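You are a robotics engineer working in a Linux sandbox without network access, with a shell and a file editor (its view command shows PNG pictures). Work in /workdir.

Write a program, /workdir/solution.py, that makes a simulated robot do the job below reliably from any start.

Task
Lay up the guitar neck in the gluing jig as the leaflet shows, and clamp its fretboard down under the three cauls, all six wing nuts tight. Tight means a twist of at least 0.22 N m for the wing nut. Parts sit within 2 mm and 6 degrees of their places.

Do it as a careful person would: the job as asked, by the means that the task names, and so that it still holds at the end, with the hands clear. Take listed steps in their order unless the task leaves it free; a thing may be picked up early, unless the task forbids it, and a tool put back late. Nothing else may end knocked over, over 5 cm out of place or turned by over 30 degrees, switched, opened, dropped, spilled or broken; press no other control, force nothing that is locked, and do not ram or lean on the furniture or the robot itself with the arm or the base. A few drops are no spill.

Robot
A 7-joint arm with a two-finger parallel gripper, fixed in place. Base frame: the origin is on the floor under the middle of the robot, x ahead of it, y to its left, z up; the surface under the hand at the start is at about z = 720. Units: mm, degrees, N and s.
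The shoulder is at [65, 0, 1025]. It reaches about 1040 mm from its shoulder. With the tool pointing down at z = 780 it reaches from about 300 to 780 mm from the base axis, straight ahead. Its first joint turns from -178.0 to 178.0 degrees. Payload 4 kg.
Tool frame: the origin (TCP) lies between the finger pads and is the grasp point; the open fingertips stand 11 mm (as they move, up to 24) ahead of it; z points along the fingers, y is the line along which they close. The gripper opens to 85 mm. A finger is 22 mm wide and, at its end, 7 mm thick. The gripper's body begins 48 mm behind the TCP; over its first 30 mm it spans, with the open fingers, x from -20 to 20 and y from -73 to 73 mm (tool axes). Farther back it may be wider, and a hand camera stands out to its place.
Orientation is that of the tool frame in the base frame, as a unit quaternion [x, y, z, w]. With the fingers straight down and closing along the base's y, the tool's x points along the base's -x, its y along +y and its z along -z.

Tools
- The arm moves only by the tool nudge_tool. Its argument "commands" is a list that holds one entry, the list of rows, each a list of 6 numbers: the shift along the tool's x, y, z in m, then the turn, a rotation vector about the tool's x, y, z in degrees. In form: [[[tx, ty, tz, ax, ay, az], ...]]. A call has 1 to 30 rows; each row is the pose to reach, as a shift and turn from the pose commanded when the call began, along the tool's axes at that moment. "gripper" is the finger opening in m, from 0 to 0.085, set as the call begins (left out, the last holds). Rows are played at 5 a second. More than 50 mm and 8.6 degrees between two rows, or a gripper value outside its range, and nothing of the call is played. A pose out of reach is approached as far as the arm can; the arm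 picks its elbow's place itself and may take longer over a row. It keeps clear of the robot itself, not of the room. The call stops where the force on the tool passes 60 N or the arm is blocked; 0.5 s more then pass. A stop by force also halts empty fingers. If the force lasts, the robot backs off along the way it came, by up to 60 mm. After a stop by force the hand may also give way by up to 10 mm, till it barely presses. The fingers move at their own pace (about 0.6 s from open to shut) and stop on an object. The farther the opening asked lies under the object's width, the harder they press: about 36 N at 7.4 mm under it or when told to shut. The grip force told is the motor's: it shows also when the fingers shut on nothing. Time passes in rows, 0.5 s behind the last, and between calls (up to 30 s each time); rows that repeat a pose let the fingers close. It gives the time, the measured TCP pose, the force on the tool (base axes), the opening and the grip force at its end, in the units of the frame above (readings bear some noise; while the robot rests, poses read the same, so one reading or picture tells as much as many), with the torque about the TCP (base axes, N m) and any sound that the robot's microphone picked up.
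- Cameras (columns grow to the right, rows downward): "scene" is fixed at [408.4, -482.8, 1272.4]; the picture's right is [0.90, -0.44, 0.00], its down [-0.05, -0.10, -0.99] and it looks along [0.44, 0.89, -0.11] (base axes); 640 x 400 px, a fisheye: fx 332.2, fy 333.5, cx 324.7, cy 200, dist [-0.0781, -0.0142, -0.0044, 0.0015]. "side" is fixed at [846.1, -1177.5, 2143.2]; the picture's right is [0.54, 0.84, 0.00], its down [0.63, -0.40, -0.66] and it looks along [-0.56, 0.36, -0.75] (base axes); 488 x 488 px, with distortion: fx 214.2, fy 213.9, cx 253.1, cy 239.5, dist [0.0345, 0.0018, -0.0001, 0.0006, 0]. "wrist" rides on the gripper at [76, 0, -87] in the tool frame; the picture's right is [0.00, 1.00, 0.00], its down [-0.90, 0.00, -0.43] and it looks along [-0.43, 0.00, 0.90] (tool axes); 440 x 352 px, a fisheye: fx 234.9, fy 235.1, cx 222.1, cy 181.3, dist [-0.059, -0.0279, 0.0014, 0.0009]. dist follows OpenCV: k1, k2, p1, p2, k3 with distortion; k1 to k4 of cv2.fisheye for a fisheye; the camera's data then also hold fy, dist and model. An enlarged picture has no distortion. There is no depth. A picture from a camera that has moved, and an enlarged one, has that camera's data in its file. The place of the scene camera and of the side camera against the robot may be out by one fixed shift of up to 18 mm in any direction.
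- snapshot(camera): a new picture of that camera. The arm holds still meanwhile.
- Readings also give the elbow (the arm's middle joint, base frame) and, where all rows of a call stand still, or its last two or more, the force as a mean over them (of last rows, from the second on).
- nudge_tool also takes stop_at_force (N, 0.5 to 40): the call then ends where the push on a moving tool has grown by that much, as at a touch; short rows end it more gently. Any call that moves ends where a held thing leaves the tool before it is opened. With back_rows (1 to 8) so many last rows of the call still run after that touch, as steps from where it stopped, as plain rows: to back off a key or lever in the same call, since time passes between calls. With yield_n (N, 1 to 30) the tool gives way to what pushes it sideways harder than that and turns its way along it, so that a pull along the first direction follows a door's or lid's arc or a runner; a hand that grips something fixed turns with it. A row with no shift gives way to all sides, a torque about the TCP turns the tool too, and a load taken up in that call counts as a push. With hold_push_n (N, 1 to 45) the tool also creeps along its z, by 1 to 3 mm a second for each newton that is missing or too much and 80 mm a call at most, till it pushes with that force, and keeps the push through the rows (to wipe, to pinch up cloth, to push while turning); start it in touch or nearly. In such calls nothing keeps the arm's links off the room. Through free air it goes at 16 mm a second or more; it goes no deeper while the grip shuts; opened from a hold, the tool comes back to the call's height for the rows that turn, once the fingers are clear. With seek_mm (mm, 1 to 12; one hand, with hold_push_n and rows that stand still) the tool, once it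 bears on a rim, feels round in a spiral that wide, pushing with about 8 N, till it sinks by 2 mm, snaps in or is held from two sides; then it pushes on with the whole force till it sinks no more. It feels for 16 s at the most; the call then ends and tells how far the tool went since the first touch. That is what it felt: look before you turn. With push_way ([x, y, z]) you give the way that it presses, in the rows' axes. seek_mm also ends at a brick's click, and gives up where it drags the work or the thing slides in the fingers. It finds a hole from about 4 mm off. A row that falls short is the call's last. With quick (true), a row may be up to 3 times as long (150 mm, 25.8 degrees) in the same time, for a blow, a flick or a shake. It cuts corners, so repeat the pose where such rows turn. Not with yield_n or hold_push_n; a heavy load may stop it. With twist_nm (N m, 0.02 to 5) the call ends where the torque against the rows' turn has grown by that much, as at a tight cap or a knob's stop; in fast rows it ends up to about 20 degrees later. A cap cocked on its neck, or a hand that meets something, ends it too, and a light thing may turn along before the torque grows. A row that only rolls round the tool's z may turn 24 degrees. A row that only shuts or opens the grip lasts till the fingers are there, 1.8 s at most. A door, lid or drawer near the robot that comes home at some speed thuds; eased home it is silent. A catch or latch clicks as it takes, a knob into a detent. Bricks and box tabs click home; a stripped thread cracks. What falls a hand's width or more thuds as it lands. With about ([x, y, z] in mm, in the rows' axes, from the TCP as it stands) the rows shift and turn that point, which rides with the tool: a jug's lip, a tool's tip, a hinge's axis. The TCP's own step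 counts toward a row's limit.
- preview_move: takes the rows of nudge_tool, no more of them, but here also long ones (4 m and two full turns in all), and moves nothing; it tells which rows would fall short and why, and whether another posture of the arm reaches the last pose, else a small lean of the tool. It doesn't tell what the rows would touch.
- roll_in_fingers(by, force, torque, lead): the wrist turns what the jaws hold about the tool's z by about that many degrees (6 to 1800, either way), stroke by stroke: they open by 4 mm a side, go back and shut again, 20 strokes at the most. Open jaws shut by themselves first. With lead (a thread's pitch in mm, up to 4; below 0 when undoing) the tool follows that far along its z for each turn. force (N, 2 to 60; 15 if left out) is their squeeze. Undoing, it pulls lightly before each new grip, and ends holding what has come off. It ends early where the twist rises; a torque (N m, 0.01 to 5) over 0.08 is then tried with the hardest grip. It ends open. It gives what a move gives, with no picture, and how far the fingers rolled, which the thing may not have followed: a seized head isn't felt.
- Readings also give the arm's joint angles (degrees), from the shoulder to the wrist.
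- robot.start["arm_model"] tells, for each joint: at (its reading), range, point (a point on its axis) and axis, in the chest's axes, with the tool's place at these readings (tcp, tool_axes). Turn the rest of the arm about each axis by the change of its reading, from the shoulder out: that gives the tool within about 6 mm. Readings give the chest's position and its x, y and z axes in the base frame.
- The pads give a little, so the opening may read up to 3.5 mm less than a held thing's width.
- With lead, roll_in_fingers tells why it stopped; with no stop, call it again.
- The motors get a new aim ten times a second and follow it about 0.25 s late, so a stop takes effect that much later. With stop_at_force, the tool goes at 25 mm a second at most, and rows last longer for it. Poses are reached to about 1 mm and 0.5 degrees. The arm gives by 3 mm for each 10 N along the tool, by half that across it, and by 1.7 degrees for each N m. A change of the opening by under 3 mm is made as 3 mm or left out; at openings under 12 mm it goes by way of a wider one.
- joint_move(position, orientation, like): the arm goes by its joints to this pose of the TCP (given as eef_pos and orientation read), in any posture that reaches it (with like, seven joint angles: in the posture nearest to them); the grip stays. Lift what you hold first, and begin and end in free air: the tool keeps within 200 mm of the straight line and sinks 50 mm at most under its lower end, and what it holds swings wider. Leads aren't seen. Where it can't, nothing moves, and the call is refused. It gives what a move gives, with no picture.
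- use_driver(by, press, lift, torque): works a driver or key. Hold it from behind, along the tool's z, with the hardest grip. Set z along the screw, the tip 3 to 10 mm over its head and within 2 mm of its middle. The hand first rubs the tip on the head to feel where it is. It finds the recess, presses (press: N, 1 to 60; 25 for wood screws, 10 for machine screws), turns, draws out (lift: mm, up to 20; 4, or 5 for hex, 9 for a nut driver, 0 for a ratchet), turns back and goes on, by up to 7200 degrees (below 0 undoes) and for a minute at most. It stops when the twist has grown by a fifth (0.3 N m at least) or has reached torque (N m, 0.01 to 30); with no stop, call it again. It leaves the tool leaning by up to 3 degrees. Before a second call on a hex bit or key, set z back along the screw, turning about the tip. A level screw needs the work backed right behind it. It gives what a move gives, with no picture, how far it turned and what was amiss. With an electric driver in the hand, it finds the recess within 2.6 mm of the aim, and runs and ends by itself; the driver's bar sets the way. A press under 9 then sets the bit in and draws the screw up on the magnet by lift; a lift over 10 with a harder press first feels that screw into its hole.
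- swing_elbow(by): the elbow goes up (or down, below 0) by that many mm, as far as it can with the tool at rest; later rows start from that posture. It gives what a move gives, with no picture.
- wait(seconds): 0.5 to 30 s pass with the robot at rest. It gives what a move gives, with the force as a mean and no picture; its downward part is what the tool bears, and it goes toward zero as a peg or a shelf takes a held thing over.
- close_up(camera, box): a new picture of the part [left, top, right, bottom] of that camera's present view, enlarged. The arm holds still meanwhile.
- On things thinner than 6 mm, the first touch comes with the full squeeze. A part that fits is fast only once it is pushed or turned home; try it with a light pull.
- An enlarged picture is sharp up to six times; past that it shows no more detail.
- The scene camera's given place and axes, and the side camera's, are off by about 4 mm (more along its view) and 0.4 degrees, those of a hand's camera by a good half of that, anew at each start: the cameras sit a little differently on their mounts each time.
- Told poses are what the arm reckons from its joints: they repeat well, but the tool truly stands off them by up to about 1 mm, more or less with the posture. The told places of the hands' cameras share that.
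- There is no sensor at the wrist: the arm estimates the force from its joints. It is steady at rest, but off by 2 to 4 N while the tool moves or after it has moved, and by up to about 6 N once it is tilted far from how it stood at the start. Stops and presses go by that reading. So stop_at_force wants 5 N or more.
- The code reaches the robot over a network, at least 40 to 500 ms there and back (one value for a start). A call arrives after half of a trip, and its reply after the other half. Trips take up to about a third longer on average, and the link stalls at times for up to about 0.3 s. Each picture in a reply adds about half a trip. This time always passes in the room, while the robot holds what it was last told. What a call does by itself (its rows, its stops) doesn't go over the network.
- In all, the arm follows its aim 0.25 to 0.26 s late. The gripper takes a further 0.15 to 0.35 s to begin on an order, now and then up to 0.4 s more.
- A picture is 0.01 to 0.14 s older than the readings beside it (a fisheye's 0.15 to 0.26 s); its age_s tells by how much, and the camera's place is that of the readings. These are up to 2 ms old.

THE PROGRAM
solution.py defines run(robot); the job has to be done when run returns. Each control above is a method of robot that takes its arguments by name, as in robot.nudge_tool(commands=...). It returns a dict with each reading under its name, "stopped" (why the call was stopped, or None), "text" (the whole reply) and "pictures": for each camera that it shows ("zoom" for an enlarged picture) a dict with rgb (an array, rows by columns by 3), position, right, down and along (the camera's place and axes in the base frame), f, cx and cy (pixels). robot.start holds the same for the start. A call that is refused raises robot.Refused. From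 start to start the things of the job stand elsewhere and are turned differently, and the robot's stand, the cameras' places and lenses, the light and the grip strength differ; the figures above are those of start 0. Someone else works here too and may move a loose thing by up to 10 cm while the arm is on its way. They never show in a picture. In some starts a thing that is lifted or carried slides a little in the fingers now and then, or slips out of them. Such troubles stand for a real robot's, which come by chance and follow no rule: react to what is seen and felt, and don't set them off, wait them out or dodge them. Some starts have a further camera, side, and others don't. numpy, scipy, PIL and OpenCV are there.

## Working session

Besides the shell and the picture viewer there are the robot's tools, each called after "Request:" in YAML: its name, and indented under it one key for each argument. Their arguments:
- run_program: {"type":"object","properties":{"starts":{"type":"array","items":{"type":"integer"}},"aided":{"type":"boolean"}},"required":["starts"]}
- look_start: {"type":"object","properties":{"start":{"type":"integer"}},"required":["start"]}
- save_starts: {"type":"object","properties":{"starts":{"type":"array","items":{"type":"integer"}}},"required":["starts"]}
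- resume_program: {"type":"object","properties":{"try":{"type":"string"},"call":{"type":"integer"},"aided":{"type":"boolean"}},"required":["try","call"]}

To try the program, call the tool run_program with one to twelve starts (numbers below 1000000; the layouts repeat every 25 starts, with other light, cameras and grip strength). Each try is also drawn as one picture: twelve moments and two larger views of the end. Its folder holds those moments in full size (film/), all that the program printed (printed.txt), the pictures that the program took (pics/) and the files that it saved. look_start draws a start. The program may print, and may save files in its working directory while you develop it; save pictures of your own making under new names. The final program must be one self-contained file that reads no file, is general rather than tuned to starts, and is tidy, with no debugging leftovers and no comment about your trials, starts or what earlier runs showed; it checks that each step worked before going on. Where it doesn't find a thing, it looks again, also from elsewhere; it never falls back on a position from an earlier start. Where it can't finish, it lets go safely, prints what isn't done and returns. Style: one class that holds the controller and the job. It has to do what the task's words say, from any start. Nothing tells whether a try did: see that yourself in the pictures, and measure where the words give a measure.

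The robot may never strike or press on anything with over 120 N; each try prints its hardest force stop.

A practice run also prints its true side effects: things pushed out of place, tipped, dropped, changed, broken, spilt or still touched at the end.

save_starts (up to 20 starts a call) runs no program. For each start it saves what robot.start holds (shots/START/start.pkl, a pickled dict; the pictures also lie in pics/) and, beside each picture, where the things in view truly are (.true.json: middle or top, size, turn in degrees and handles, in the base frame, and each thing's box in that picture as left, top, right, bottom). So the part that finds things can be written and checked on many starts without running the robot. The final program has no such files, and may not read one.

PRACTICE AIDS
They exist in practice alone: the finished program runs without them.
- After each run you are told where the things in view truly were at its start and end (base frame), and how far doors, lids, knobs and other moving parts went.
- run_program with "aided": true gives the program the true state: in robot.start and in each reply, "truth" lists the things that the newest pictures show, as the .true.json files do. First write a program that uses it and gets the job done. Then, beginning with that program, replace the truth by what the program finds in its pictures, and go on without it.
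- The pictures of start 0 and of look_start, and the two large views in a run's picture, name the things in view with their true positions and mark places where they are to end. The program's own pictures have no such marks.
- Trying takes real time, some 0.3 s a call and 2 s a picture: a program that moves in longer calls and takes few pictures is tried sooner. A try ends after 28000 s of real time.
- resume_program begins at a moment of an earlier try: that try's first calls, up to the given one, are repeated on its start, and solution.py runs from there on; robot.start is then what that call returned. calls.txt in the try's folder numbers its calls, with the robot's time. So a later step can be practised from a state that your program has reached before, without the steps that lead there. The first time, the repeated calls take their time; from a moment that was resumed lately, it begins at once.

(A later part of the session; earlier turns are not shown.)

```bash
cd /workdir; cat src/e_parts.py
```

```text
    # ------------------------------------------------------------------ finding parts

    @property
    def placed(self):
        return [part for part in self.parts if part.placed]

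    def bare_bench(self, view):
        """The pixels of an enlarged picture that look at the bench's top, away from the jig and the leaflet."""
        picture, camera = view.picture, self.camera(view)
        height, width = view.hidden.shape
        rays = grid((np.arange(width) - picture['cx']) / picture['f'], (np.arange(height) - picture['cy']) / picture['f'], 1)
        rays = rays @ camera[:3, :3].T
        ground = camera[:3, 3] - rays * camera[2, 3] / np.minimum(rays[..., 2:], -0.01)
        return on_bench(ground, -8) & ~on_jig(ground) & ~view.hidden

    def tones(self, view):
        """Brightness, red over green and green over blue, each against the bench close by."""
        colour = view.log - self.bench_colour
        bare, field = self.bare_bench(view), np.zeros(3, np.float32)
        for allowed, darkest in ((0.16, -0.6), (0.07, -0.25), (0.05, -0.15)):
            rest = colour - field
            bench = bare & (np.linalg.norm(np.diff(rest), axis=-1) < allowed) & (rest.mean(axis=-1) > darkest)
            if bench.mean() < 0.03:
                break
            field = np.median(colour[bench], axis=0)
            if allowed < 0.1:
                weight = bench[..., None].astype(np.float32)
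                total = cv2.blur(cv2.blur(np.dstack([colour * weight, weight]), (71, 71)), (71, 71))
                field = (total[..., :3] + 0.01 * field) / (total[..., 3:] + 0.01)
        red, green, blue = np.moveaxis(colour - field, -1, 0)
        return (red + green + blue) / 3, red - green, green - blue

    def image_of(self, sort, view):
        """How much each pixel looks like a sort of part; NaN under the fingers."""
        if not hasattr(view, 'tones'):
            view.tones, view.images = self.tones(view), {}
        if sort.name not in view.images:
            image = likeness(sort, *view.tones)
            if sort is NUT:
                image = self.with_glints(view, image)
            view.images[sort.name] = np.where(view.hidden, np.nan, image).astype(np.float32)
        return view.images[sort.name]

    def with_glints(self, view, brass):
        """Brass that mirrors a lamp shows nearly white: adds the bright patches close to its yellow."""
        light, red, _ = view.tones
        scale = view.picture['f'] / self.camera(view)[2, 3]
        near = ndimage.distance_transform_edt(brass < 0.6) < 17 * scale
        glint = near * ramp(light + red, 0.08, 0.2) * ramp(np.exp(view.log[..., 0]), 210, 245)
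        return cv2.morphologyEx(np.maximum(brass, glint), cv2.MORPH_CLOSE, np.ones((3, 3)))

    def from_above(self, images, views, ground):
        """Images' values on a grid of places, each from the view that sees it most steeply."""
        top, best = np.zeros(ground.shape[:2], np.float32), np.full(ground.shape[:2], np.inf)
        for image, view in zip(images, views):
            values = sample(image, self.pixels(view, ground))
            slant = np.linalg.norm(ground[..., :2] - self.camera(view)[:2, 3], axis=-1)
            better = np.isfinite(values) & (slant < best)
            top[better], best[better] = values[better], slant[better]
        return top

    def spot(self, sort, views, area, known):
        """Places in an area where a part of this sort may lie, the likeliest first."""
        long = sort.long
        step = 2.0 if long else 1.0
        ground = grid(np.arange(area[0], area[1], step), np.arange(area[2], area[3], step))
        floors = cv2.morphologyEx(height_map(self.placed), cv2.MORPH_OPEN, np.ones((20, 20)))
        floors = np.where(on_jig(ground), height_at(floors, ground), 8 if long else 0)
        ground[..., 2] = floors + (8 if sort is NUT else sort.size[2] * 0.8)
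        top = self.from_above([self.image_of(sort, view) for view in views], views, ground)
        half = int((np.linalg.norm(sort.size) / 2 + 12) / step)
        options = [(rest, yaw) for rest in sort.rests[:1 if sort is CAUL else None] for yaw in
                   np.arange(0, 360 if sort in (BOARD, NUT) else 180, 0.75 if long else 5 if sort is CAUL else 10)]
        best, choice = np.zeros(top.shape, np.float32), np.zeros(top.shape, int)
        for index, (rest, yaw) in enumerate(options):
            pose = resting(sort, rest, 0, 0, yaw, 0)
            outlines = [(apply(pose, piece)[:, :2] / step + half) * 3 for piece in sort.pieces]
            mask = filled(outlines, (6 * half + 1,) * 2)[::3, ::3]
            template = ring_template(mask, 2 / step, 5 / step, yaw if sort in (CAUL, BONE) else None)
            score = cv2.filter2D(top, -1, template, borderType=cv2.BORDER_CONSTANT)
            choice[score > best] = index
            best = np.maximum(best, score)
        best *= on_bench(ground, 20) * np.where(on_jig(ground), 0.7, 1)
        found = []
        for part in known:
            if part.kind in (sort, CAUL, NUT, BONE) or not on_jig(centre(part)):
                best[covers(part, ground, 7 if sort is STRIP else 2)] = 0
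        while best.max() > 0.25 and len(found) < sort.count + 3:
            row, column = np.unravel_index(best.argmax(), best.shape)
            rest, yaw = options[choice[row, column]]
            pose = resting(sort, rest, *ground[row, column, :2], yaw, floors[row, column])
            found.append(SimpleNamespace(kind=sort, pose=pose, placed=False, score=best[row, column]))
            best[covers(found[-1], ground, [sort.size[0] / 2.2 if long else 8, 8])] = 0
        return found

    def fit_part(self, part, views, doubt, reaches):
        """Moves a part's pose onto its edges in pictures. Gives the share of its outline that fits."""
        sort, axes = part.kind, level_axes(part)
        pieces = shown_pieces(sort, part.pose)

        def place(change, view):
            return inverse(self.camera(view)) @ axes @ from_step(change) @ inverse(axes) @ part.pose

        sights = [(view, self.image_of(sort, view), lambda view, pose: silhouette(pieces, view, pose)) for view in views]
        change, share = self.fit(sights, place, doubt, reaches)
        part.pose = axes @ from_step(change) @ inverse(axes) @ part.pose
        return share

    def overlap(self, part, views):
        """How well a part's outline parts its likeness from the surroundings, 1 at best."""
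        scores = []
        for view in views:
            image = self.image_of(part.kind, view)
            mask = filled([self.pixels(view, apply(part.pose, piece)) for piece in shown_pieces(part.kind, part.pose)], image.shape)
            distance = ndimage.distance_transform_edt(~mask) * self.camera(view)[2, 3] / view.picture['f']
            inside, ring = image[mask], image[(distance > 0) & (distance < 3)]
            if np.isfinite(inside).sum() > 50:
                scores.append(np.nanmean(inside) - np.nanmean(ring))
        return np.mean(scores) if scores else 0.0

    def runs_on(self, part, views):
        """Whether what looks like a part goes on beyond both its ends, as the bench's rim does."""
        images, beyond = [self.image_of(part.kind, view) for view in views], part.kind.size[0] / 2 + np.arange(3, 9)
        ends = [apply(level_axes(part), grid(sign * beyond, [-1, 0, 1], top_of(part) - centre(part)[2])) for sign in (-1, 1)]
        return min(self.from_above(images, views, end).mean() for end in ends) > 0.6 * part.score

    def find_ends(self, part, views):
        """Slides a long part's pose along its length until both its ends lie on the ends that show."""
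        sort, half = part.kind, int(part.kind.size[0] / 2)
        top = apply(part.pose, grid(np.arange(-half - 40, half + 41), np.linspace(-0.3, 0.3, 5) * sort.size[1], sort.size[2]))
        profile = np.nan_to_num(self.from_above([self.image_of(sort, view) - 0.4 for view in views], views, top)).mean(axis=0)
        match = np.convolve(profile, np.ones(2 * half + 1), 'valid')
        part.pose = part.pose @ move(x=match.argmax() - 40)

    def shows_cork(self, caul, views):
        """Whether the middle of a caul's upper face is darker and browner than its ends."""
        images = [(light - red - yellow).astype(np.float32) for light, red, yellow in (view.tones for view in views)]
        face = caul.pose @ move(*CAUL.middle) @ move(z=8 * caul.pose[2, 2].round())
        middle, ends = (self.from_above(images, views, apply(face, grid(xs, np.array([-8, -7, 7, 8])))).mean(axis=0)
                        for xs in (np.arange(-29, 30), np.r_[-57:-35, 36:58]))
        return np.percentile(middle, 90) < np.median(ends) - 0.15

    def ways_to_lie(self, guess):
        sort, (x, y, _), yaw = guess.kind, centre(guess), heading(level_axes(guess)[:3, 0])
        for rest in sort.rests:
            for flip in (0, 180) if sort is NUT and rest[2, 2] < 0.9 else (0,):
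                pose = resting(sort, rest, x, y, yaw + flip, bottom(guess))
                yield pose
                if sort is CAUL:
                    seat = seated(SimpleNamespace(kind=sort, pose=pose), height_map(self.placed))
                    if (apart(seat, pose) > 4).any():
                        yield seat

    def settle(self, guess, views):
        """Fits a part to close pictures from each way in which it may lie, and gives the best."""
        sort, fits = guess.kind, []
        for pose in self.ways_to_lie(guess):
            part = SimpleNamespace(kind=sort, pose=pose, placed=False)
            if sort is NUT:
                self.fit_part(part, views, [4, 4, 2, 5, 3, 10], [3, 2, 1.5])
                part.share = self.fit_part(part, views, [4, 4, 3, 10, 8, 10], [1.5, 1, 0.7, 0.6])
            else:
                self.fit_part(part, views, [8, 3, 3, 0.01, 5 if sort is CAUL else 0.01, 3],
                              [6, 4, 2] if sort.long else [5, 3, 2] if sort is CAUL else [3, 2])
                if sort.long:
                    self.find_ends(part, views)
                part.share = self.fit_part(part, views, [2, 2, 2, 0.3, 1, 1], [1.5, 1, 0.7, 0.6])
            wrong_way_up = sort is CAUL and abs(pose[2, 2]) > 0.5 and self.shows_cork(part, views) != (pose[2, 2] < 0)
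            part.score = 0 if wrong_way_up else self.overlap(part, views)
            fits.append(part)
        return max(fits, key=lambda part: part.score + part.share)

    def survey(self, shift=0.0):
        """Looks over the whole bench for the parts that are still loose."""
        places = [(x + shift, y) for y, way in ((-10, 1), (-200, -1)) for x in (290, 10, -250, -510)[::way]]
        views = [self.look((x, y, 10), 310, 330, side=90) for x, y in places]
        if self.bench_colour is None:
            self.bench_colour = np.median(np.vstack([view.log[self.bare_bench(view)][::7] for view in views]), axis=0)
        self.parts, self.doubtful, self.surveyed = self.placed, [], True
        for sort in KINDS:
            wanted = sort.count - sum(part.kind is sort for part in self.placed)
            if wanted:
                found = self.spot(sort, views, (-660, 460, -340, 150), self.parts)
                self.parts += found[:wanted]
                self.doubtful += found[wanted:]

    def close_views(self, guess):
        sort, middle = guess.kind, centre(guess)
        if sort.long:
            side = self.outward(middle)
            across = side + wrap(heading(guess.pose[:3, 1]) - side, 180)
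            ends = apply(guess.pose, [(sign * (sort.size[0] / 2 - 20), 0, sort.size[2]) for sign in (-1, 1)])
            return [self.look(end, 130, 210, across, 10 + slant, slant) for end in ends
                    for slant in (0, 22 if np.linalg.norm(apply(self.frame, end)[:2] - self.shoulder[:2]) > 520 else -22)]
        size = sort.size[0] + 45
        return [self.look(middle, size, 170 + size / 3),
                self.look(middle, size, 170 + size / 3, self.outward(middle) + 60, 25, 25)]

    def measure(self, guess):
        """The part that lies at or near a guess, from close pictures; None if it does not show."""
        sort, views = guess.kind, self.close_views(guess)
        known = [other for other in self.parts if other is not guess]
        part = self.settle(guess, views)
        if part.share < 0.85 and not sort.long:
            area = np.repeat(centre(guess)[:2], 2) + np.array([-1, 1, -1, 1]) * (sort.size[0] / 2 + 40)
            fits = [part] + [self.settle(other, views) for other in self.spot(sort, views, area, known)[:1]]
            part = max(fits, key=lambda fit: fit.score + fit.share)
        if part.share < 0.6 or part.score < 0.4 or sort is not NUT and self.runs_on(part, views):
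            return None
        if sort is ROD:
            self.face_rod(part, views)
        under = [other for other in known if top_of(other) < bottom(part) + 5]
        seat = seated(part, cv2.erode(height_map(under), np.ones((5, 5))))
        sunk = apply(seat, sort.middle)[2] - centre(part)[2]
        if sunk > 11:
            return None
        if abs(sunk) < (3 if on_jig(centre(part)) else 4 if sort in (NUT, BONE) else 8):
            part.pose = seat
            self.fit_part(part, views, [1, 1, 0.01, 0.01, 0.01, 1], [1, 0.6])
        self.parts = known + [part]
        return part

    def face_rod(self, rod, views):
        """Turns a rod's pose so that its brass block is at its -x end."""
        brass = []
        for sign in (-1, 1):
            block_top = apply(rod.pose, grid(sign * np.arange(204, 217), np.arange(-3, 4), 9))
            images = [(view.tones[0] + view.tones[1] + view.tones[2]).astype(np.float32) for view in views]
            brass.append(self.from_above(images, views, block_top).mean())
        if brass[1] > brass[0]:
            rod.pose = rod.pose @ turn(z=180)

    def locate(self, sort):
        """The loose part of a sort that lies on the jig, or else is easiest to take, measured from close by."""
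        for attempt, shift in enumerate((0, 0, 45, -45)):
            if attempt or not self.surveyed:
                self.survey(shift)
            loose = [part for part in self.parts if part.kind is sort and not part.placed]
            loose.sort(key=lambda part: min([grasp.cost for grasp in self.free_grasps(part)], default=99)
                       - 50 * on_jig(apply(part.pose, sort.corners)).any())
            for guess in loose + [part for part in self.doubtful if part.kind is sort] if attempt else loose[:1]:
                part = self.measure(guess)
                if part:
                    return part
        raise Trouble(f'no {sort.name} was found')
```

```bash
cd /workdir; cat src/f_plan.py src/g_handle.py
```

```text
    # ------------------------------------------------------------------ planning

    def obstacles(self, part):
        return widened(height_map([other for other in self.parts if other is not part]))

    def working_strain(self, pose):
        """The strain at a pose that the hand comes down to from the height at which it travels."""
        return max(self.strain(pose), self.strain(move(z=TRAVEL_Z - pose[2, 3]) @ pose) - 0.04)

    def lifts(self, pose, width, opening, obstacles):
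        """For each margin, how far a hand at a pose has to be raised to be clear of everything."""
        points = apply(pose, hand_points(round(width), round(opening)))
        headroom = np.clip(points[:, 2] - points[:, 2].min() - 15, 0, 5)
        return np.maximum((height_at(obstacles, points) - points[:, 2] + headroom).max(axis=1), 0)

    def free_grasps(self, part, closings=(0,)):
        """The grasps that hold and for which there is room, with the opening to come in by, the cheapest first."""
        obstacles, free = self.obstacles(part), []
        for grasp in grasp_poses(part, closings):
            strain, options = self.working_strain(grasp.pose), []
            for room, tightness in ((14, 0), (8, 0.4), (5, 1.2)) if strain <= 1 else ():
                lifts = self.lifts(grasp.pose, grasp.width, grasp.width + room, obstacles)
                for lift, index in zip(*np.unique(lifts, return_index=True)):
                    if lift < part.kind.size[2] - 2:
                        width, depth = pinch(part, move(z=lift) @ grasp.pose, grasp.width)
                        if depth > (2.1 if part.kind is NUT else 1):
                            options.append((tightness + MARGIN_COSTS[index] + 2 / depth + lift / 10, room, lift, width))
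                if not lifts[0]:
                    break
            if options:
                cost, room, lift, width = min(options)
                grasp.pose, grasp.opening = move(z=lift) @ grasp.pose, grasp.width + room
                grasp.square &= width > grasp.width - 2
                grasp.width, grasp.cost = width, grasp.cost + cost + strain ** 2
                free.append(grasp)
        return sorted(free, key=lambda grasp: grasp.cost)

    def plan(self, part, options, goals, slack):
        """The cheapest of some grasps with one of some goals for the part; None if no pair will do.

        The slack is how far above its goal the part may be let go.
        """
        obstacles, best = self.obstacles(part), None
        for grasp in options:
            if best and grasp.cost >= best.cost:
                break
            poses = np.array(goals).reshape(-1, 4, 4) @ inverse(part.pose) @ grasp.pose
            for goal, pose in zip(goals, poses):
                if pose[2, 2] < -0.45 and (strain := self.working_strain(pose)) <= 1:
                    lifts = self.lifts(pose, grasp.width, grasp.width + 9, obstacles)
                    cost = np.where(lifts <= slack + 0.1, MARGIN_COSTS + lifts / 10, np.inf).min()
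                    cost += grasp.cost + strain ** 2 + 1 + pose[2, 2] + 5 * (1 - goal[2, 2]) * (goal[2, 2] > 0.8)
                    if cost < (best.cost if best else np.inf):
                        way = self.way(grasp.pose, pose, 45.0)
                        cost += len(way) / 50
                        if cost < (best.cost if best else np.inf) and max(map(self.strain, way)) < 1.05:
                            best = SimpleNamespace(grasp=grasp, goal=goal, cost=cost)
        return best

    def plan_upright(self, part):
        """A plan that stands a part on a spare place.

        A wing nut rights itself from a small tilt. An overturned caul is tipped over an edge, onto its next face.
        """
        sort, rests = part.kind, [np.eye(4)]
        square = [grasp for grasp in self.free_grasps(part, (0, 90) if sort is BONE else (0,)) if grasp.square]
        if sort is NUT and not upright(part):
            rests += [turn(y=20), turn(y=30)]
        if sort is CAUL and not upright(part):
            roll = heading(part.pose[2, [2, 1]])
            rests = [turn(x=roll - np.sign(roll) * (60 if abs(roll) > 135 else 54))]
        return self.plan(part, square, [pose for rest in rests for pose in self.spare_places(part, rest)], 5.0)

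    def plan_aside(self, part, limit):
        """A plan that stands a part on a spare place. Where that costs more than a limit, it is only laid there."""
        sort, plan = part.kind, self.plan_upright(part)
        if plan and plan.cost < limit:
            return plan
        options = self.free_grasps(part, range(0, 180, 15) if sort in (NUT, BONE) else (0,))
        as_it_lies = inverse(level_axes(part)) @ part.pose
        rest = ON_WING_TIPS if sort is NUT and not upright(part) else as_it_lies
        home, places, costs = part.pose, self.spare_places(part, rest)[:24], []
        for part.pose in places:
            onward = self.plan_upright(part)
            costs.append(onward.cost if onward else 99)
        part.pose = home
        places = [pose for pose, cost in zip(places, costs) if cost < min(costs) + 0.7]
        shifted = [resting(sort, as_it_lies, *apply(pose, sort.middle)[:2], heading((pose @ inverse(rest))[:3, 0]), 0) for pose in places]
        for grasps, goals in (([grasp for grasp in options if grasp.square], places), (options, shifted)):
            other = self.plan(part, grasps, goals, 4.0)
            if other and (not plan or other.cost + 1.5 < plan.cost):
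                return other
        return plan or self.plan(part, options, self.spare_places(part, as_it_lies), 4.0)

    def spare_places(self, part, rest):
        """Poses, in a given rest, on free bench that the arm reaches with ease."""
        heights, poses = self.obstacles(part)[0], []
        for x, y, yaw in product((-75, -125, -25), (-170, -130, -190), range(0, 360, 30)):
            pose = resting(part.kind, rest, x, y, yaw, 0)
            if height_at(heights, apply(pose, part.kind.skin * [1.3, 1.3, 1])).max() == 0:
                poses.append(pose)
        return poses

    # ------------------------------------------------------------------ handling parts

    def lower(self, goal, pace=8.0, guard=18.0):
        """Moves the hand to a goal at which it may press lightly. Gives how far short of it the hand stays."""
        self.line(goal, pace, rest=2, touching=True, stop_at_force=guard)
        return self.tool[2, 3] - goal[2, 3]

    def rise(self, height):
        goal = move(z=height) @ self.aim
        if self.line(goal, 12.0) and ('left the tool' not in self.reply['stopped'] or self.line(goal, 12.0)):
            raise Trouble('the hand was held back as it rose')

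    def feel(self, x, y, height, depth=4.0):
        """The height at which the shut fingertips touch, at a place where about a height is expected."""
        poses = [fingertip_pose((x, y, height), side, lean) for lean in (0, 10, 20, 30)
                 for side in ((90, -90) if not lean else (self.outward((x, y)), 90))]
        pose = min(poses, key=lambda pose: max(self.working_strain(pose), 0.8))
        self.travel(move(z=16) @ pose, gripper=0.0)
        self.lower(move(z=-depth) @ pose, 4.0)
        touched = apply(self.tool, FINGERTIPS)[:, 2].min()
        self.rise(20)
        return touched

    def holds(self):
        return -4.5 < self.gap - self.held.width < 2 and self.gap > 0.7

    def take(self, part, grasp):
        """Takes a part by a grasp, after a last look at it, and lifts it."""
        sort, grip = part.kind, inverse(grasp.pose) @ part.pose
        self.travel(move(z=32) @ grasp.pose, gripper=grasp.opening / 1000)
        target = apply(grasp.pose, (0, 0, 20)) if sort.long else centre(part)
        share = self.fit_part(part, [self.shoot(target, min(sort.size[0], 100) + 35)], [1, 1, 0.01, 0.01, 0.01, 0.3 if sort.long else 1], [2, 1, 0.6])
        if share < (0.4 if sort is NUT else 0.68):
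            raise Trouble(f'the {sort.name} is no longer where it was')
        pose = part.pose @ inverse(grip)
        if sort is NUT and not upright(part):
            if self.lower(move(z=-2.5) @ pose, 6.0) > 5:
                raise Trouble(f'the fingers did not get down beside the {sort.name}')
            pose = move(z=self.tool[2, 3] - pose[2, 3] + 0.3) @ pose
            self.play([pose] * 2, touching=True)
        elif self.line(pose, 8.0, rest=2, stop_at_force=12) or abs(self.tool[2, 3] - pose[2, 3]) > 1.5:
            raise Trouble(f'the fingers did not get down beside the {sort.name}')
        self.set_fingers(max(grasp.width - 10, 0) if grasp.square else 0)
        shift = inverse(self.tool)[:3, :3] @ (pose[:3, 3] - self.tool[:3, 3])
        self.held = SimpleNamespace(part=part, grip=move(shift[0], 0, shift[2]) @ grip, home=pose,
                                    width=grasp.width if grasp.square else max(self.gap, 2))
        if not self.holds() or np.linalg.norm(shift) > 6:
            self.held = None
            raise Trouble(f'the fingers did not shut on the {sort.name}')
        self.astray = True
        self.rise(25)
        if self.tool[2, 3] < pose[2, 3] + 18:
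            self.held = None
            raise Trouble(f'the {sort.name} is caught')

    def carry(self, pose):
        """Brings the part in the hand to a pose."""
        self.travel(pose @ inverse(self.held.grip))
        if not self.holds():
            raise Trouble(f'the {self.held.part.kind.name} has slipped out')

    def let_go(self, pose):
        """Opens the hand on a part that now has a pose, and goes up."""
        self.held.part.pose = pose
        sideways = abs(self.aim[2, 1]) > 0.5
        self.set_fingers(min(self.gap + (4 if sideways else 12), 85))
        self.held = None
        if sideways:
            self.line(self.aim @ move(z=-20), 3.0)
        self.rise(35)

    def set_down(self, pose):
        self.carry(move(z=20) @ pose)
        self.lower(move(z=-2.5) @ pose @ inverse(self.held.grip), 3.0)
        self.play([move(z=self.tool[2, 3] - self.aim[2, 3]) @ self.aim] * 2, touching=True)
        self.let_go(pose)

    def press_flat(self, nut):
        """Presses down both wings of a nut that has rolled over, till it lies on their tips. Tells whether there was room."""
        obstacles, along = self.obstacles(nut), heading(nut.pose[:3, 1])
        for lean, side in product((0, 20, -20, 30, -30), (90, -90)):
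            x, y, _ = apply(nut.pose, (0, 0, 16 if lean else 25))
            pose = fingertip_pose((x, y, bottom(nut) + 2.5), along + side, lean)
            if self.working_strain(pose) <= 1 and not self.lifts(pose, FORK, FORK, obstacles)[2]:
                self.travel(move(z=30) @ pose, gripper=FORK / 1000)
                self.lower(pose, 4.0)
                self.rise(25)
                return True
        return False

    def drag_out(self, part):
        """Draws a small part out of a tight corner, under the shut fingertips. Tells whether there was a way."""
        heights = height_map([other for other in self.parts if other is not part])
        obstacles, room = widened(heights), ndimage.distance_transform_edt(heights < bottom(part) + 3)
        skin = apply(part.pose, part.kind.skin)
        peak = apply(part.pose, (0, 0, 4.5)) + [0, 0, 7.25] if part.kind is NUT else np.r_[centre(part)[:2], top_of(part)]
        ways = []
        for direction, side, lean in product(range(0, 360, 15), range(0, 360, 30), (0, 15)):
            step = apply(turn(z=direction), (1, 0, 0))
            start = fingertip_pose(peak + 2 * step, side, lean)
            poses = [move(*step * length) @ start for length in range(0, 46, 9)]
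            strain = max(self.working_strain(poses[0]), self.strain(poses[-1]))
            if strain <= 1 and on_bench(peak + 45 * step, -15) and not any(self.lifts(pose, 0, 0, obstacles)[2] for pose in poses):
                rubs = np.mean([height_at(heights, skin + step * length) > skin[:, 2] + 1 for length in range(5, 46, 5)])
                ways.append((min(height_at(room, peak + 45 * step), 45) - 400 * rubs - strain - lean / 10, poses[0], poses[-1]))
        if not ways:
            return False
        _, start, end = max(ways, key=lambda way: way[0])
        self.travel(move(z=25) @ start, gripper=0.0)
        press = move(z=self.lower(move(z=-2) @ start, 4.0, 10.0) - 3.5)
        self.play([press @ pose for pose in path(start, end, 4.0)], touching=True, stop_at_force=25)
        part.pose = move(*(self.tool - start)[:2, 3]) @ part.pose
        self.rise(25)
        return True

    def fetch(self, sort, goals, slack=0.0):
        """Takes a part of a sort in such a way that it can go to one of the goals, and gives that goal.

        A part that lies badly for that is first stood on a spare place, or else just moved there.
        """
        part, pressed = self.locate(sort), False
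        for moved in range(7):
            if upright(part):
                options = [grasp for grasp in self.free_grasps(part)
                           if grasp.square and not grasp.closing and not (sort is NUT and grasp.offset)]
                plan = self.plan(part, options, goals, slack)
                if plan and (plan.cost < 4.5 or moved):
                    self.take(part, plan.grasp)
                    return plan.goal
            pressed = sort is NUT and rolled(part) and not pressed and self.press_flat(part)
            if not pressed:
                plan = self.plan_aside(part, 4.5 + moved)
                if plan:
                    self.take(part, plan.grasp)
                    self.set_down(plan.goal)
                elif sort.long or not self.drag_out(part):
                    raise Trouble(f'the hand has no room to take the {sort.name}')
            part = self.measure(part) or self.locate(sort)
        raise Trouble(f'the {sort.name} does not come to lie well')
```

```bash
cd /workdir; cat src/h_job.py src/i_nuts.py src/j_work.py
```

```text
    # ------------------------------------------------------------------ the steps of the job

    def press_part(self, poses):
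        """Plays poses of the part in the hand, which may touch. Gives the pose at which it ends."""
        if self.run_rows([pose @ inverse(self.held.grip) for pose in poses + poses[-1:]], touching=True, stop_at_force=25):
            raise Trouble(f'the {self.held.part.kind.name} met something')
        return self.tool @ self.held.grip

    def finish(self, goal):
        """Lets go of a part in its place, and gives the part."""
        part = self.held.part
        part.placed, self.astray = True, False
        self.let_go(goal)
        return part

    def left_at(self, sort, goal):
        """The part that an earlier try has laid at a goal, or that has slipped from the fingers into it."""
        if not self.surveyed:
            self.survey()
        for part in self.parts if self.astray else self.placed:
            along, across, _ = abs(apply(inverse(goal), centre(part)) - sort.middle)
            askew = abs(wrap(heading((inverse(goal) @ part.pose)[:3, 0]), 180))
            if part.kind is sort and along < sort.size[0] / 30 + 4 and across < 5 and askew < 12:
                part.pose, part.placed, self.astray = goal, True, False
                return part
        return None

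    def reject(self, part):
        part.placed = False
        raise Trouble(f'the {part.kind.name} does not sit in its place')

    def check_top(self, part, places, top):
        """Feels whether a part's top is as low as it should be."""
        heights = [self.feel(x, y, top) for x, y in places]
        print('   feel', np.round(heights, 1))
        if max(abs(height - top) for height in heights) > 1.3:
            self.reject(part)

    def lay_bar(self, sort, x, y):
        seat = move(x, y, NECK_TOP - sort.size[2])
        bar = self.left_at(sort, seat) or self.dip_into_channel(sort, seat)
        self.check_top(bar, [(x - 175, y), (x + 175, y)], NECK_TOP)

    def dip_into_channel(self, sort, seat):
        """Dips a bar's heel end into its channel, slides it to the channel's end and lays it down."""
        goal = self.fetch(sort, [seat] if sort is ROD else [seat, seat @ turn(z=180)], sort.bite + 1)
        heel = seat @ move(x=sort.size[0] / 2)
        lever = heel[0, 3] - apply(goal @ inverse(self.held.grip), (0, 0, 20))[0]
        shares = np.linspace(0, 1, 27)

        def dipped(along, across, up, pitch=3.0, yaw=0.0):
            return move(along, across, up) @ heel @ turn(y=pitch, z=yaw) @ inverse(heel) @ goal

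        def find_end(up):
            """Where the heel end is held back as it slides along; None if it meets nothing."""
            for along in (4, 8):
                reached = self.press_part([dipped(step, 0, up) for step in np.arange(along - 8, along + 1, 2)])
                end = (reached @ inverse(dipped(0, 0, up)) @ heel)[0, 3] - heel[0, 3]
                print('   along', along, round(end, 2))
                if along - end > 1.5:
                    return end
            self.press_part([dipped(step, 0, up) for step in (4, -1, -6)])
            return None

        self.carry(dipped(-6, 0, 13))
        for sway, up in ((1.5, 4), (3.0, 0), (3.0, -4)):
            self.press_part([dipped(-6, sway * np.sin(3 * np.pi * share), up + 4 - 4 * share) for share in shares])
            if (end := find_end(up)) is not None:
                break
        else:
            raise Trouble(f'the {sort.name} did not find its channel')
        bite = sort.size[2] - apply(inverse(self.held.grip), FINGERTIPS)[:, 2].min()
        last = np.degrees((bite + 0.3 - (up - 1)) / lever)
        self.press_part([dipped(end - 1.2, 0, up - min(3 * share, 1), 3 + (last - 3) * share, 0.2 * np.sin(4 * np.pi * share))
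                         for share in shares])
        print('   short', round(self.tool[2, 3] - self.aim[2, 3], 2), 'bite', round(bite, 1), 'pitch', round(last, 1))
        if self.tool[2, 3] - self.aim[2, 3] > 2.2:
            raise Trouble(f'the {sort.name} did not go down into its channel')
        return self.finish(goal)

    def work_in(self, goal, entry, end, offsets):
        """Lowers the part in the hand through an entry to an end, both heights over its goal.

        Where it rests on the entry, it tries the next of some offsets: x, y and a turn about z.
        """
        for x, y, yaw in offsets:
            pose = move(x, y) @ goal @ turn(z=yaw)
            height = self.press_part([move(z=up) @ pose for up in (entry + 1.5, entry + 1.5, entry - 1, entry - 3.5)])[2, 3] - goal[2, 3]
            if height > entry - 2: print('   poke', x, y, yaw, round(height, 2))
            if height < entry - 2:
                self.lower(move(z=end - 3) @ pose @ inverse(self.held.grip), 3.0, 12)
                height = (self.tool @ self.held.grip)[2, 3] - goal[2, 3]
                if abs(height - end) > 0.8: print('   down', round(height, 2))
                if height < end + max(1.2, (entry - end) / 4):
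                    return
            self.line(move(z=entry + 1.5) @ pose @ inverse(self.held.grip), 5.0, rest=0, touching=True)
        raise Trouble(f'the {self.held.part.kind.name} does not go into its place')

    def put_in(self, sort, goals, entry, end, offsets):
        """Fetches a part and works it into its place, at any of some goals, unless it is there already."""
        part = self.left_at(sort, goals[0])
        if not part:
            goal = self.fetch(sort, goals, 2.5 * end)
            self.carry(move(z=entry + 9) @ goal)
            self.work_in(goal, entry, end, offsets)
            part = self.finish(goal)
        return part

    def lay_board(self):
        board = self.put_in(BOARD, [move(7.95, 0, NECK_TOP)], 4, 0, search(1.1, 2.4, 0.3))
        self.check_top(board, [(-195, 0), (210, 0)], BOARD_TOP)

    def stand_bone(self):
        goals = [move(-224.8, 0, 36.5) @ turn(z=yaw) for yaw in (90, -90)]
        bone = self.put_in(BONE, goals, 9.5, 2, [(x, 0, 0) for x in (0, -0.7, 0.7, -1.4, 1.4, -2.1, 2.1)])
        self.check_top(bone, [(-227, 0)], 48.7)
        self.square_up(bone)

    def check_bone(self):
        """The bone nut stands loose, and a part that falls may knock it aside: looks, and sets it right if so."""
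        for bone in [part for part in self.placed if part.kind is BONE]:
            views, seen = [self.look(centre(bone), 110, 210)], SimpleNamespace(kind=BONE, pose=bone.pose)
            self.find_ends(seen, views)
            share = self.fit_part(seen, views, [1, 1, 0.01, 0.01, 0.01, 1], [2, 1, 0.6])
            print('   bone', round(share, 2), (centre(seen) - centre(bone)).round(2))
            if share > 0.7 and (apart(seen.pose, bone.pose) < (1.7, 4)).all():
                return
        self.stand_bone()

    def square_up(self, bone):
        """Brings the bone nut's ends flush with the fretboard's sides, by shutting the fingers on both."""
        place = (centre(bone)[0] - 2, 0, HEAD_TOP + 1.3 - tip_length(0) + tip_length(44))
        poses = [fingertip_pose(place, side, lean) for lean in (0, 10, -10, 20, -20) for side in (0, 180)]
        pose = min(poses, key=lambda pose: max(self.working_strain(pose), 0.8))
        self.travel(move(z=20) @ pose, gripper=0.068)
        if self.lower(pose, guard=10.0) < 1.5:
            self.set_fingers(41)
        flush = abs(self.gap - 44) < 1.5 and abs(self.tool[2, 3] - pose[2, 3]) < 2
        print('   squared', self.gap, self.reply['grip_force'], (self.tool - pose)[:3, 3].round(1))
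        self.set_fingers(self.gap + 10)
        self.rise(25)
        if not flush:
            self.reject(bone)

    def lay_caul(self, x):
        goals = [move(x, 0, BOARD_TOP) @ turn(z=yaw) for yaw in (90, -90)]
        caul = self.put_in(CAUL, goals, STUD_TOP - BOARD_TOP, 0, search(1.8, 4, 2.0))
        self.check_top(caul, [(x, 0)], CAUL_TOP)

    # ------------------------------------------------------------------ the wing nuts

    def nut_on(self, stud):
        return next((part for part in self.placed if part.kind is NUT and np.allclose(part.pose[:2, 3], stud)), None)

    def over_stud(self, stud, height, opening):
        """The hand on a stud's axis, leaning as far as its reach asks, with the fingertips' middle at a height."""
        for lean in range(0, 33, 2):
            pose = move(*stud, height + 5) @ tool_pose((0, 0, 0), self.outward(stud), lean) @ move(z=5 - tip_length(opening))
            if self.working_strain(pose) < 0.93:
                break
        return pose

    def wing_roll(self, nut):
        """The hand's roll at which a nut's wings lie between the fingers, with the most room to turn on."""
        roll = self.outward(nut.pose[:2, 3]) - heading(nut.pose[:3, 1])
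        return (roll + ROLL_LIMIT) % 180 - ROLL_LIMIT

    def straddle(self, nut):
        """Sets the fingers astride a nut's wings. Gives the hand's pose without its roll, and that roll."""
        stud = nut.pose[:2, 3]
        base = self.over_stud(stud, nut.pose[2, 3] + 2, FORK)
        droop = np.hypot(11, FORK / 2 + 7.5) * np.linalg.norm(base[:2, 2])
        base = self.over_stud(stud, max(nut.pose[2, 3] + 2, CAUL_TOP + 2.5 + droop), FORK)
        over = move(z=nut.pose[2, 3] + 24 + droop - apply(base, (0, 0, tip_length(FORK)))[2]) @ base
        for _ in range(3):
            roll = self.wing_roll(nut)
            if np.linalg.norm((self.aim - base)[:3, 3]) < 5 and abs(self.gap - FORK) < 10:
                last = to_step(inverse(base) @ self.aim)[5] - 8
                swing = [over @ turn(z=angle) for angle in np.linspace(last, roll, int(abs(last - roll) / 22) + 2)]
                poses = path(self.aim, base @ turn(z=last)) + path(base @ turn(z=last), swing[0], 14) + swing
            else:
                self.travel(over @ turn(z=roll), gripper=FORK / 1000)
                poses = [over @ turn(z=roll)]
            self.run_rows(poses + path(poses[-1], base @ turn(z=roll), 8) + [base @ turn(z=roll)], gripper=FORK / 1000)
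            if np.linalg.norm((self.tool - base)[:3, 3]) < 3:
                return base, roll
            print('   not astride', to_step(inverse(base) @ self.tool).round(1))
            self.rise(25)
            nut.pose = nut.pose @ turn(z=60)
        raise Trouble('the fingers did not get astride a wing nut')

    def stroke(self, nut, angle, twist, pace):
        """Turns a nut on by an angle at most. Gives how far it went, and whether the twist ended the stroke."""
        base, first = self.straddle(nut)
        last = min(first + fork_play(FORK) + angle, ROLL_LIMIT)
        rolls = np.r_[np.linspace(first, last, min(int((last - first) / pace) + 2, 29))[1:], last]
        stopped = self.play([base @ turn(z=roll) for roll in rolls], touching=True, twist_nm=twist)
        reached = to_step(inverse(base) @ self.tool)
        turned = reached[5] - first - fork_play(self.gap)
        nut.pose = move(z=-turned * PITCH / 360) @ nut.pose @ turn(z=-turned)
        if stopped or np.linalg.norm(reached[:3]) > 3:
            print('   stroke', round(turned), stopped, self.reply['ft_torque'][2], self.gap, self.reply['grip_force'], reached[:3].round(1), round(nut.pose[2, 3], 1))
        if np.linalg.norm(reached[:3]) > 8:
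            raise Trouble('the fingers slid off a wing nut')
        return turned, stopped and 'torque' in self.reply['stopped']

    def leave_nut(self):
        self.line(self.aim @ turn(z=-8), touching=True)
        self.rise(25)

    def run_down(self, nut, angle):
        """Turns a nut by an angle, or until it seats."""
        while angle > 5:
            turned, seated = self.stroke(nut, angle, RUNNING_TWIST, 22.0)
            angle = 0 if seated else angle - max(turned, 10)
        self.leave_nut()

    def feel_nut(self, nut):
        """The height of a nut's foot, from a touch on the tops of its wings."""
        stud, roll = nut.pose[:2, 3], wrap(self.wing_roll(nut) + 90, 180)
        pose = self.over_stud(stud, nut.pose[2, 3] + 20, 23) @ turn(z=roll)
        self.travel(move(z=16) @ pose, gripper=0.023)
        self.lower(move(z=-4) @ pose, 4.0)
        tips = self.tool @ move(z=tip_length(23))
        peaks = apply(nut.pose, [(0, -15.4, 0), (0, 15.4, 0)])[:, :2]
        touched = tips[2, 3] - ((peaks - tips[:2, 3]) @ tips[:2, 2] / tips[2, 2]).max()
        missed = self.tool[2, 3] - self.aim[2, 3] < 1.2
        self.rise(20)
        print('   nut height', round(touched - 20, 1), 'reckoned', round(nut.pose[2, 3], 1), 'lean', round(np.degrees(np.arccos(-pose[2, 2]))), 'MISSED' * int(missed))
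        return None if missed else touched - 20

    def fit_nut(self, stud):
        """Sets a wing nut on a stud and runs it down to just over the caul."""
        nut = self.nut_on(stud)
        if not nut:
            goal = self.fetch(NUT, [move(*stud, THREAD_TOP) @ turn(z=yaw) for yaw in range(0, 360, 15)])
            self.carry(move(z=16) @ goal)
            self.work_in(goal, STUD_TOP - THREAD_TOP, 0, search(1.4, 4))
            nut = self.finish(goal)
        angle = max(nut.pose[2, 3] - CAUL_TOP - 2, 0) / PITCH * 360
        self.run_down(nut, angle + (90 - self.wing_roll(nut) - angle) % 180)
        height = self.feel_nut(nut)
        if height is None:
            nut.placed = False
            raise Trouble('the wing nut is not on its stud')
        nut.pose[2, 3] = height
        if height > CAUL_TOP + 4:
            raise Trouble('the wing nut has not run down its thread')
        self.run_down(nut, (height - CAUL_TOP - 0.3) / PITCH * 360)

    def tighten(self, x):
        """Tightens a caul's two nuts by turns, until neither gives any more."""
        nuts = [self.nut_on((x, y)) for y in (-STUD_Y, STUD_Y)]
        firm = 0
        for nut in nuts * 12:
            turned, stopped = self.stroke(nut, 100, TIGHT_TWIST, 6.0)
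            self.leave_nut()
            firm = firm + 1 if stopped and turned < 15 else 0
            if firm == 2 and max(abs(nut.pose[2, 3] - CAUL_TOP) for nut in nuts) < 1.8:
                return
        raise Trouble('a wing nut does not get tight on its caul')


    # ------------------------------------------------------------------ the whole job

    def measure_up(self):
        self.mount_error = np.eye(4)
        self.find_jig()
        self.measure_jig()

    def steps(self):
        """The leaflet's steps, in their order."""
        steps = [('finding the jig', self.measure_up), ('the truss rod', self.lay_bar, ROD, 5.7, 0)]
        steps += [('a carbon strip', self.lay_bar, STRIP, 10, y) for y in (14, -14)]
        steps += [('the fretboard', self.lay_board), ('the bone nut', self.stand_bone)]
        steps += [('a caul', self.lay_caul, x) for x in CAUL_X]
        for x in CAUL_X:
            steps += [('a wing nut', self.fit_nut, (x, y)) for y in (STUD_Y, -STUD_Y)]
            steps += [('tightening a pair of wing nuts', self.tighten, x)]
        steps += [('checking a pair of wing nuts', self.tighten, x) for x in CAUL_X]
        return steps + [('checking the bone nut', self.check_bone)]

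    def put_back(self):
        """Sets the part in the hand down where it came from, or failing that, right under the hand."""
        try:
            self.rise(40)
            self.set_down(self.held.home @ self.held.grip)
        except Trouble:
            if self.held:
                self.lower(move(z=-self.aim[2, 3]) @ self.aim, guard=10.0)

    def get_clear(self):
        """Empties the hand and raises it."""
        if self.held and self.holds():
            self.put_back()
        self.held = None
        if self.tool[2, 3] < TRAVEL_Z - 10:
            self.set_fingers(min(self.gap + 10, 85))
            self.rise(40)

    def attempt(self, step, *arguments):
        """Tries a step until it works. Tells whether it did."""
        for attempt in range(ATTEMPTS):
            try:
                if attempt:
                    self.get_clear()
                step(*arguments)
                return True
            except (Trouble, self.robot.Refused) as trouble:
                print(f'Trouble: {trouble}.')
                self.surveyed = False
        return False

    def withdraw(self):
        self.get_clear()
        self.travel(self.lookout(self.outward(self.tool[:3, 3])), gripper=0.085)

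    def work(self):
        steps = self.steps()
        while steps and self.attempt(*steps[0][1:]):
            steps.pop(0)
        self.attempt(self.withdraw)
        if steps:
            print('Not done: ' + ', '.join(name for name, *_ in steps) + '.')
        else:
            print('The neck is laid up, and all six wing nuts are tight.')


def run(robot):
    NeckJob(robot).work()
```

```bash
cd /workdir; cat dev/harness.py dev/exp_a.py dev/exp_g.py dev/mkstate.py dev/t41.py dev/off.py dev/ed.py dev/mv.sh
```

```text
# ---------------- development harness ----------------
import pickle, time, traceback, json
real_print = print; LOG = open('log.txt', 'w'); SPY = []
def print(*a, **k):
    if 'file' in k: return real_print(*a, **k)
    real_print(*a, file=LOG, flush=True); t = ' '.join(map(str, a))
    if any(w in t for w in ('Trouble', 'FAILED', 'DONE', 'Not done', 'laid up')): real_print(f'[{SPY[0].n if SPY else 0}]', t.replace('Trouble: ', '')[:70])
def things(o):
    t = o.get('truth') or []
    return t['things'] if isinstance(t, dict) else t
class Spy:
    def __init__(s, robot):
        s.r = robot; s.start = robot.start; s.Refused = robot.Refused; s.truth = things(robot.start); s.n = 0; s.log = open('moves.txt', 'w')
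    def __getattr__(s, name):
        f = getattr(s.r, name)
        def call(**kw):
            o = f(**kw); s.n += 1
            if 'truth' in o and o.get('pictures'): s.truth = things(o)
            extra = [l[:160] for l in o['text'].split('\n') if l.split(':')[0] not in ('clock','eef_pos','orientation','wrist_force','ft_torque','finger_gap','grip_force','joint angles','elbow','chest position','chest axes') and not l.startswith('joints allow') and not l.startswith('truth')]
            k = {a: (len(b[0]) if a == 'commands' else b) for a, b in kw.items()}
            if 'eef_pos' in o:
                s.clock = o['clock']; J = getattr(s, 'job', None)
                p = np.round(apply(inverse(J.frame), o['eef_pos']), 1).tolist() if J else o['eef_pos']
                print(s.n, o['clock'], name, k, 'p', p, 'F', o['wrist_force'], 'T', o['ft_torque'], 'gap', o['finger_gap'], o['grip_force'], np.round(o['joint angles']).astype(int).tolist(), o['stopped'], extra, file=s.log, flush=True)
            else: print(s.n, name, k, file=s.log, flush=True)
            return o
        return call
def true_parts(job, truth, name=None):
    out = []
    for t in truth:
        if name is None or t['name'] == name:
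            out.append((t['name'], apply(inverse(job.frame), t['centre']), wrap(t['yaw'] - heading(job.frame[:3, 0])), t['tilt']))
    return out
def record(job, spy):
    """Keeps every view, and the arguments of settle and of last looks, in rec.pkl."""
    out = open('rec.pkl', 'wb'); count = [0]
    def put(**k): pickle.dump(dict(k, call=spy.n, frame=job.frame, err=job.mount_error, bench=job.bench_colour), out); out.flush()
    shoot, settle, spot, fit_part = job.shoot, job.settle, job.spot, job.fit_part; depth = [0]
    def s(*a, **k):
        v = shoot(*a, **k); v.id = count[0]; count[0] += 1
        p = dict(v.picture); p['rgb'] = cv2.imencode('.png', p['rgb'])[1]
        put(what='view', id=v.id, picture=p, gap=job.gap, tool=job.measured, truth=spy.truth, held=job.held and (job.held.part.kind.name, job.held.grip)); return v
    def se(guess, views):
        pose = guess.pose; depth[0] += 1; r = settle(guess, views); depth[0] -= 1
        put(what='settle', kind=guess.kind.name, pose=pose, views=[v.id for v in views], result=r.pose, share=r.share, score=r.score)
        print(f'  [{spy.n}] settle {guess.kind.name} at {centre(r).round(1)} tilt {np.degrees(np.arccos(min(r.pose[2,2],1))):.0f} share {r.share:.2f} score {r.score:.2f}'); return r
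    def sp(sort, views, area, *a):
        r = spot(sort, views, area, *a); put(what='spot', kind=sort.name, views=[v.id for v in views], found=[(p.pose, p.score) for p in r]); return r
    def fp(part, views, *a):
        pose = part.pose; r = fit_part(part, views, *a)
        if not depth[0]: put(what='fit', kind=part.kind.name, pose=pose, views=[v.id for v in views], result=part.pose, share=r, args=a)
        return r
    job.shoot, job.settle, job.spot, job.fit_part = s, se, sp, fp
def dump_state(job):
    part = lambda p: dict(vars(p), kind=p.kind.name)
    held = job.held and dict(vars(job.held), part=[p is job.held.part for p in job.parts].index(True))
    return dict(frame=job.frame, mount_error=job.mount_error, bench_colour=job.bench_colour, commanded=job.commanded, mount=job.mount,
                lens=dict(job.lens, rgb=np.zeros((352, 440, 0))), shoulder=job.shoulder, links=job.links), [part(p) for p in job.parts], held
def load_state(spy, state):
    job = NeckJob.__new__(NeckJob); job.robot = spy; vars(job).update(state[0]); byname = {k.name: k for k in KINDS}
    job.note(spy.start); job.aim_doubt = np.diag([0.3] * 3 + [0.1] * 3) ** 2; job.doubtful = []; job.surveyed = True; job.astray = False
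    job.parts = [SimpleNamespace(**dict(p, kind=byname[p['kind']])) for p in state[1]]
    job.held = state[2] and SimpleNamespace(**dict(state[2], part=job.parts[state[2]['part']]))
    return job
def begin(robot, state=None):
    spy = Spy(robot); job = load_state(spy, pickle.loads(__import__('base64').b64decode(state))) if state else NeckJob(spy); spy.job = job; record(job, spy)
    spy.clock = robot.start['clock']; SPY.append(spy)
    def say(t):
        print(f'== {t} call {spy.n} t={spy.clock}', flush=True); pickle.dump(dump_state(job), open(f'state{spy.n}.pkl', 'wb'))
    return spy, job, say
def watch(job, spy):
    carry=job.carry
    def c(pose):
        carry(pose); job.shoot(apply(job.tool,(10,0,20)),130); K=job.held.part.kind
        p=SimpleNamespace(kind=K,pose=job.tool@job.held.grip); c0=centre(p)
        T=[(apply(inverse(job.frame),t['centre']),t) for t in spy.truth if t['name'].endswith(K.name)]
        if T:
            c1,t=min(T,key=lambda q:np.linalg.norm(q[0]-c0)); d=c1-c0-[0,0,0.5]+(apply(p.pose,(9,0,0))-p.pose[:3,3] if K is ROD else 0)
            tilt=t['tilt']-np.degrees(np.arccos(min(p.pose[2,2],1)))
            if abs(d).max()>2.2 or abs(tilt)>(6 if K is NUT else 2): print(f'  [{spy.n}] INHAND',K.name,d.round(1),'tilt',round(tilt))
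    job.carry=c
def run(robot):
    spy, job, say = begin(robot); watch(job, spy); attempt = job.attempt
    def a(step, *args):
        ok = attempt(step, *args); say(step.__name__); return ok
    job.attempt = a
    try:
        job.work()
        for x in (-170, 170): job.look((x, 0, 60), 260, 300)
        print('FINAL', [(t['name'][:8], apply(inverse(job.frame), t['centre']).round(1).tolist(), t['tilt']) for t in spy.truth])
    except Exception: traceback.print_exc(file=__import__('sys').stdout)
def run(robot):
    spy, job, say = begin(robot, STATE); job.reset_aim()
    def report():
        print('DONE', [(apply(inverse(job.frame), t['centre']).round().astype(int).tolist(), t['tilt']) for t in spy.truth if 'caul' in t['name']])
    try:
        for (x, y, z, yaw, roll), X in zip(((-85, -62, 50, 75, 0), (80, -50, 60, 30, 35), (-280, -75, 85, 100, 45)), CAUL_X):
            goals = [move(x, y, z) @ turn(z=yaw + f) @ turn(x=r) for f in (0, 180) for r in (roll, -roll)]
            goal = job.fetch(CAUL, goals, 3); job.carry(goal); job.let_go(goal)
            job.look((x, y, 30), 200, 260); report(); job.surveyed = False
            print('DONE', job.attempt(job.lay_caul, X)); say('caul')
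        for x in (-170, 170): job.look((x, 0, 60), 260, 300); report()
    except Exception: traceback.print_exc(file=__import__('sys').stdout)
import sys,glob,base64
d=glob.glob(f'/workdir/runs/{sys.argv[1]}*')[0]
open('/workdir/dev/state.py','w').write('STATE = %r\n'%base64.b64encode(open(f'{d}/state{sys.argv[2]}.pkl','rb').read()))
from off import *
import time
for run in sorted(glob.glob('/workdir/runs/036_start*')):
    R=Rec(run.split('/')[-1]); out=[]
    for s in R.of('settle'):
        if s['kind']=='wing nut' or s['share']<0.6 or s['score']<0.3: continue
        j=R.at(s); V=[R.view(k) for k in s['views']]; p=SimpleNamespace(kind=BYNAME[s['kind']],pose=s['result'],score=s['score'])
        if j.runs_on(p,V): out.append((s['call'],s['kind'],centre(p).round()))
    print(run[-2:],out)
for run,call,st in (('036_start51',658,654),('036_start51',747,654),('036_start51',800,654),('036_start59',615,610),('036_start53',466,461)):
    R=Rec(run); s=[s for s in R.of('settle') if s['call']==call][0]; j=from_state(run,st)
    p=SimpleNamespace(kind=NUT,pose=s['result'],placed=False); j.parts=[q for q in j.parts if np.linalg.norm(centre(q)-centre(p))>14]+[p]
    p.pose=seated(p,cv2.erode(height_map([]),np.ones((5,5)))); t=time.time()
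    pl=j.plan_aside(p,4.5); print(run,call,centre(p),pl and (round(pl.cost,1),round(pl.grasp.cost,1),pl.grasp.closing),round(time.time()-t))
    j.travel=lambda g,**k:print('  start',g[:3,3],g[:3,2]); j.lower=lambda *a:1.5; j.play=lambda P,**k:print('  end',P[-1][:3,3]); j.rise=lambda h:0; t=time.time()
    print('  ',j.drag_out(p),round(time.time()-t))
import sys,pickle,glob; sys.path.insert(0,'/workdir/dev')
for f in sorted(glob.glob('/workdir/src/*.py')): exec(compile(open(f).read() if False else '', f, 'exec'))
exec(compile(''.join(open(f).read() for f in sorted(glob.glob('/workdir/src/*.py'))),'/tmp/all.py','exec'))
open('/tmp/all.py','w').write(''.join(open(f).read() for f in sorted(glob.glob('/workdir/src/*.py'))))
from data import load, show
from lay import truth, frame
np.set_printoptions(precision=2,suppress=True,linewidth=170)
def mkjob(n):
    return NeckJob(SimpleNamespace(start=pickle.load(open(f'/workdir/shots/{n%25}/start.pkl','rb'))))
def draw(job,view,P,im=None,col=(255,0,0),z=2):
    im=cv2.resize(view.picture['rgb'],None,fx=z,fy=z,interpolation=cv2.INTER_CUBIC) if im is None else im
    for u,v in job.pixels(view,P):
        if abs(u)<2000 and abs(v)<2000: cv2.circle(im,(int(round((u+.5)*z-.5)),int(round((v+.5)*z-.5))),1 if z>1 else 0,col,-1)
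    return im
NAME={'truss rod':ROD,'carbon strip':STRIP,'slotted fretboard':BOARD,'bone nut':BONE,'cork-faced caul':CAUL,'wing nut':NUT}
def bench_col(j,V): j.bench_colour=np.median(np.vstack([v.log[j.bare_bench(v)][::7] for v in V]),axis=0)

BYNAME={k.name:k for k in KINDS}
class Rec:
    def __init__(s,run):
        s.dir=f'/workdir/runs/{run}'; s.n=int(s.dir.split('start')[1]); s.items=[]; f=open(s.dir+'/rec.pkl','rb')
        while True:
            try: s.items.append(pickle.load(f))
            except Exception: break
        s.V={i['id']:i for i in s.items if i['what']=='view'}; s.j=mkjob(s.n); s.j.mount=move(75.5,-.4,-86.8)@move(*-s.j.mount[:3,3])@s.j.mount
    def at(s,i): s.j.frame,s.j.mount_error,s.j.bench_colour=i['frame'],i['err'],i['bench']; return s.j
    def view(s,k):
        i=s.V[k]; p=dict(i['picture']); p['rgb']=cv2.imdecode(p['rgb'],1); s.j.gap=i['gap']; return s.j.as_view(p)
    def of(s,what,kind=None): return [i for i in s.items if i['what']==what and (kind is None or i.get('kind','').startswith(kind))]
def outline(j,v,p,z=1):
    P=silhouette(shown_pieces(p.kind,p.pose),v,inverse(j.camera(v))@p.pose); return draw(j,v,apply(p.pose,P[:,0]),z=z)
def from_state(run,n=None):
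    d=f'/workdir/runs/{run}'; st=int(run.split('start')[1])
    ns=sorted(int(f.split('state')[-1][:-4]) for f in glob.glob(d+'/state*.pkl')); n=n or ns[-1]
    S=pickle.load(open(f'{d}/state{n}.pkl','rb')); j=mkjob(st); vars(j).update(S[0])
    j.parts=[SimpleNamespace(**dict(p,kind=BYNAME[p['kind']])) for p in S[1]]; return j
def sub(f,a,b,c=1):
    f='/workdir/src/'+f if '/' not in f else f
    s=open(f).read(); assert a in s,(f,a); open(f,'w').write(s.replace(a,b,c))
def between(f,a,b,new):
    f='/workdir/src/'+f if '/' not in f else f
    s=open(f).read(); i=s.index(a); k=s.index(b,i) if b else len(s); open(f,'w').write(s[:i]+new+s[k:])
#!/bin/bash
# mv.sh run from to [width]
awk -v a=$2 -v b=$3 '$1>=a && $1<=b' /workdir/runs/$1/moves.txt | sed -E "s/nudge_tool//; s/'commands'/n/; s/'stop_at_force'/saf/; s/'gripper'/g/; s/np.float64\(([0-9.]{1,6})[0-9]*\)/\1/g; s/'mean force: \[[^]]*\]',? ?//; s/ None \[\]//; s/, /,/g" | grep -v close_up | cut -c1-${4:-200}
```

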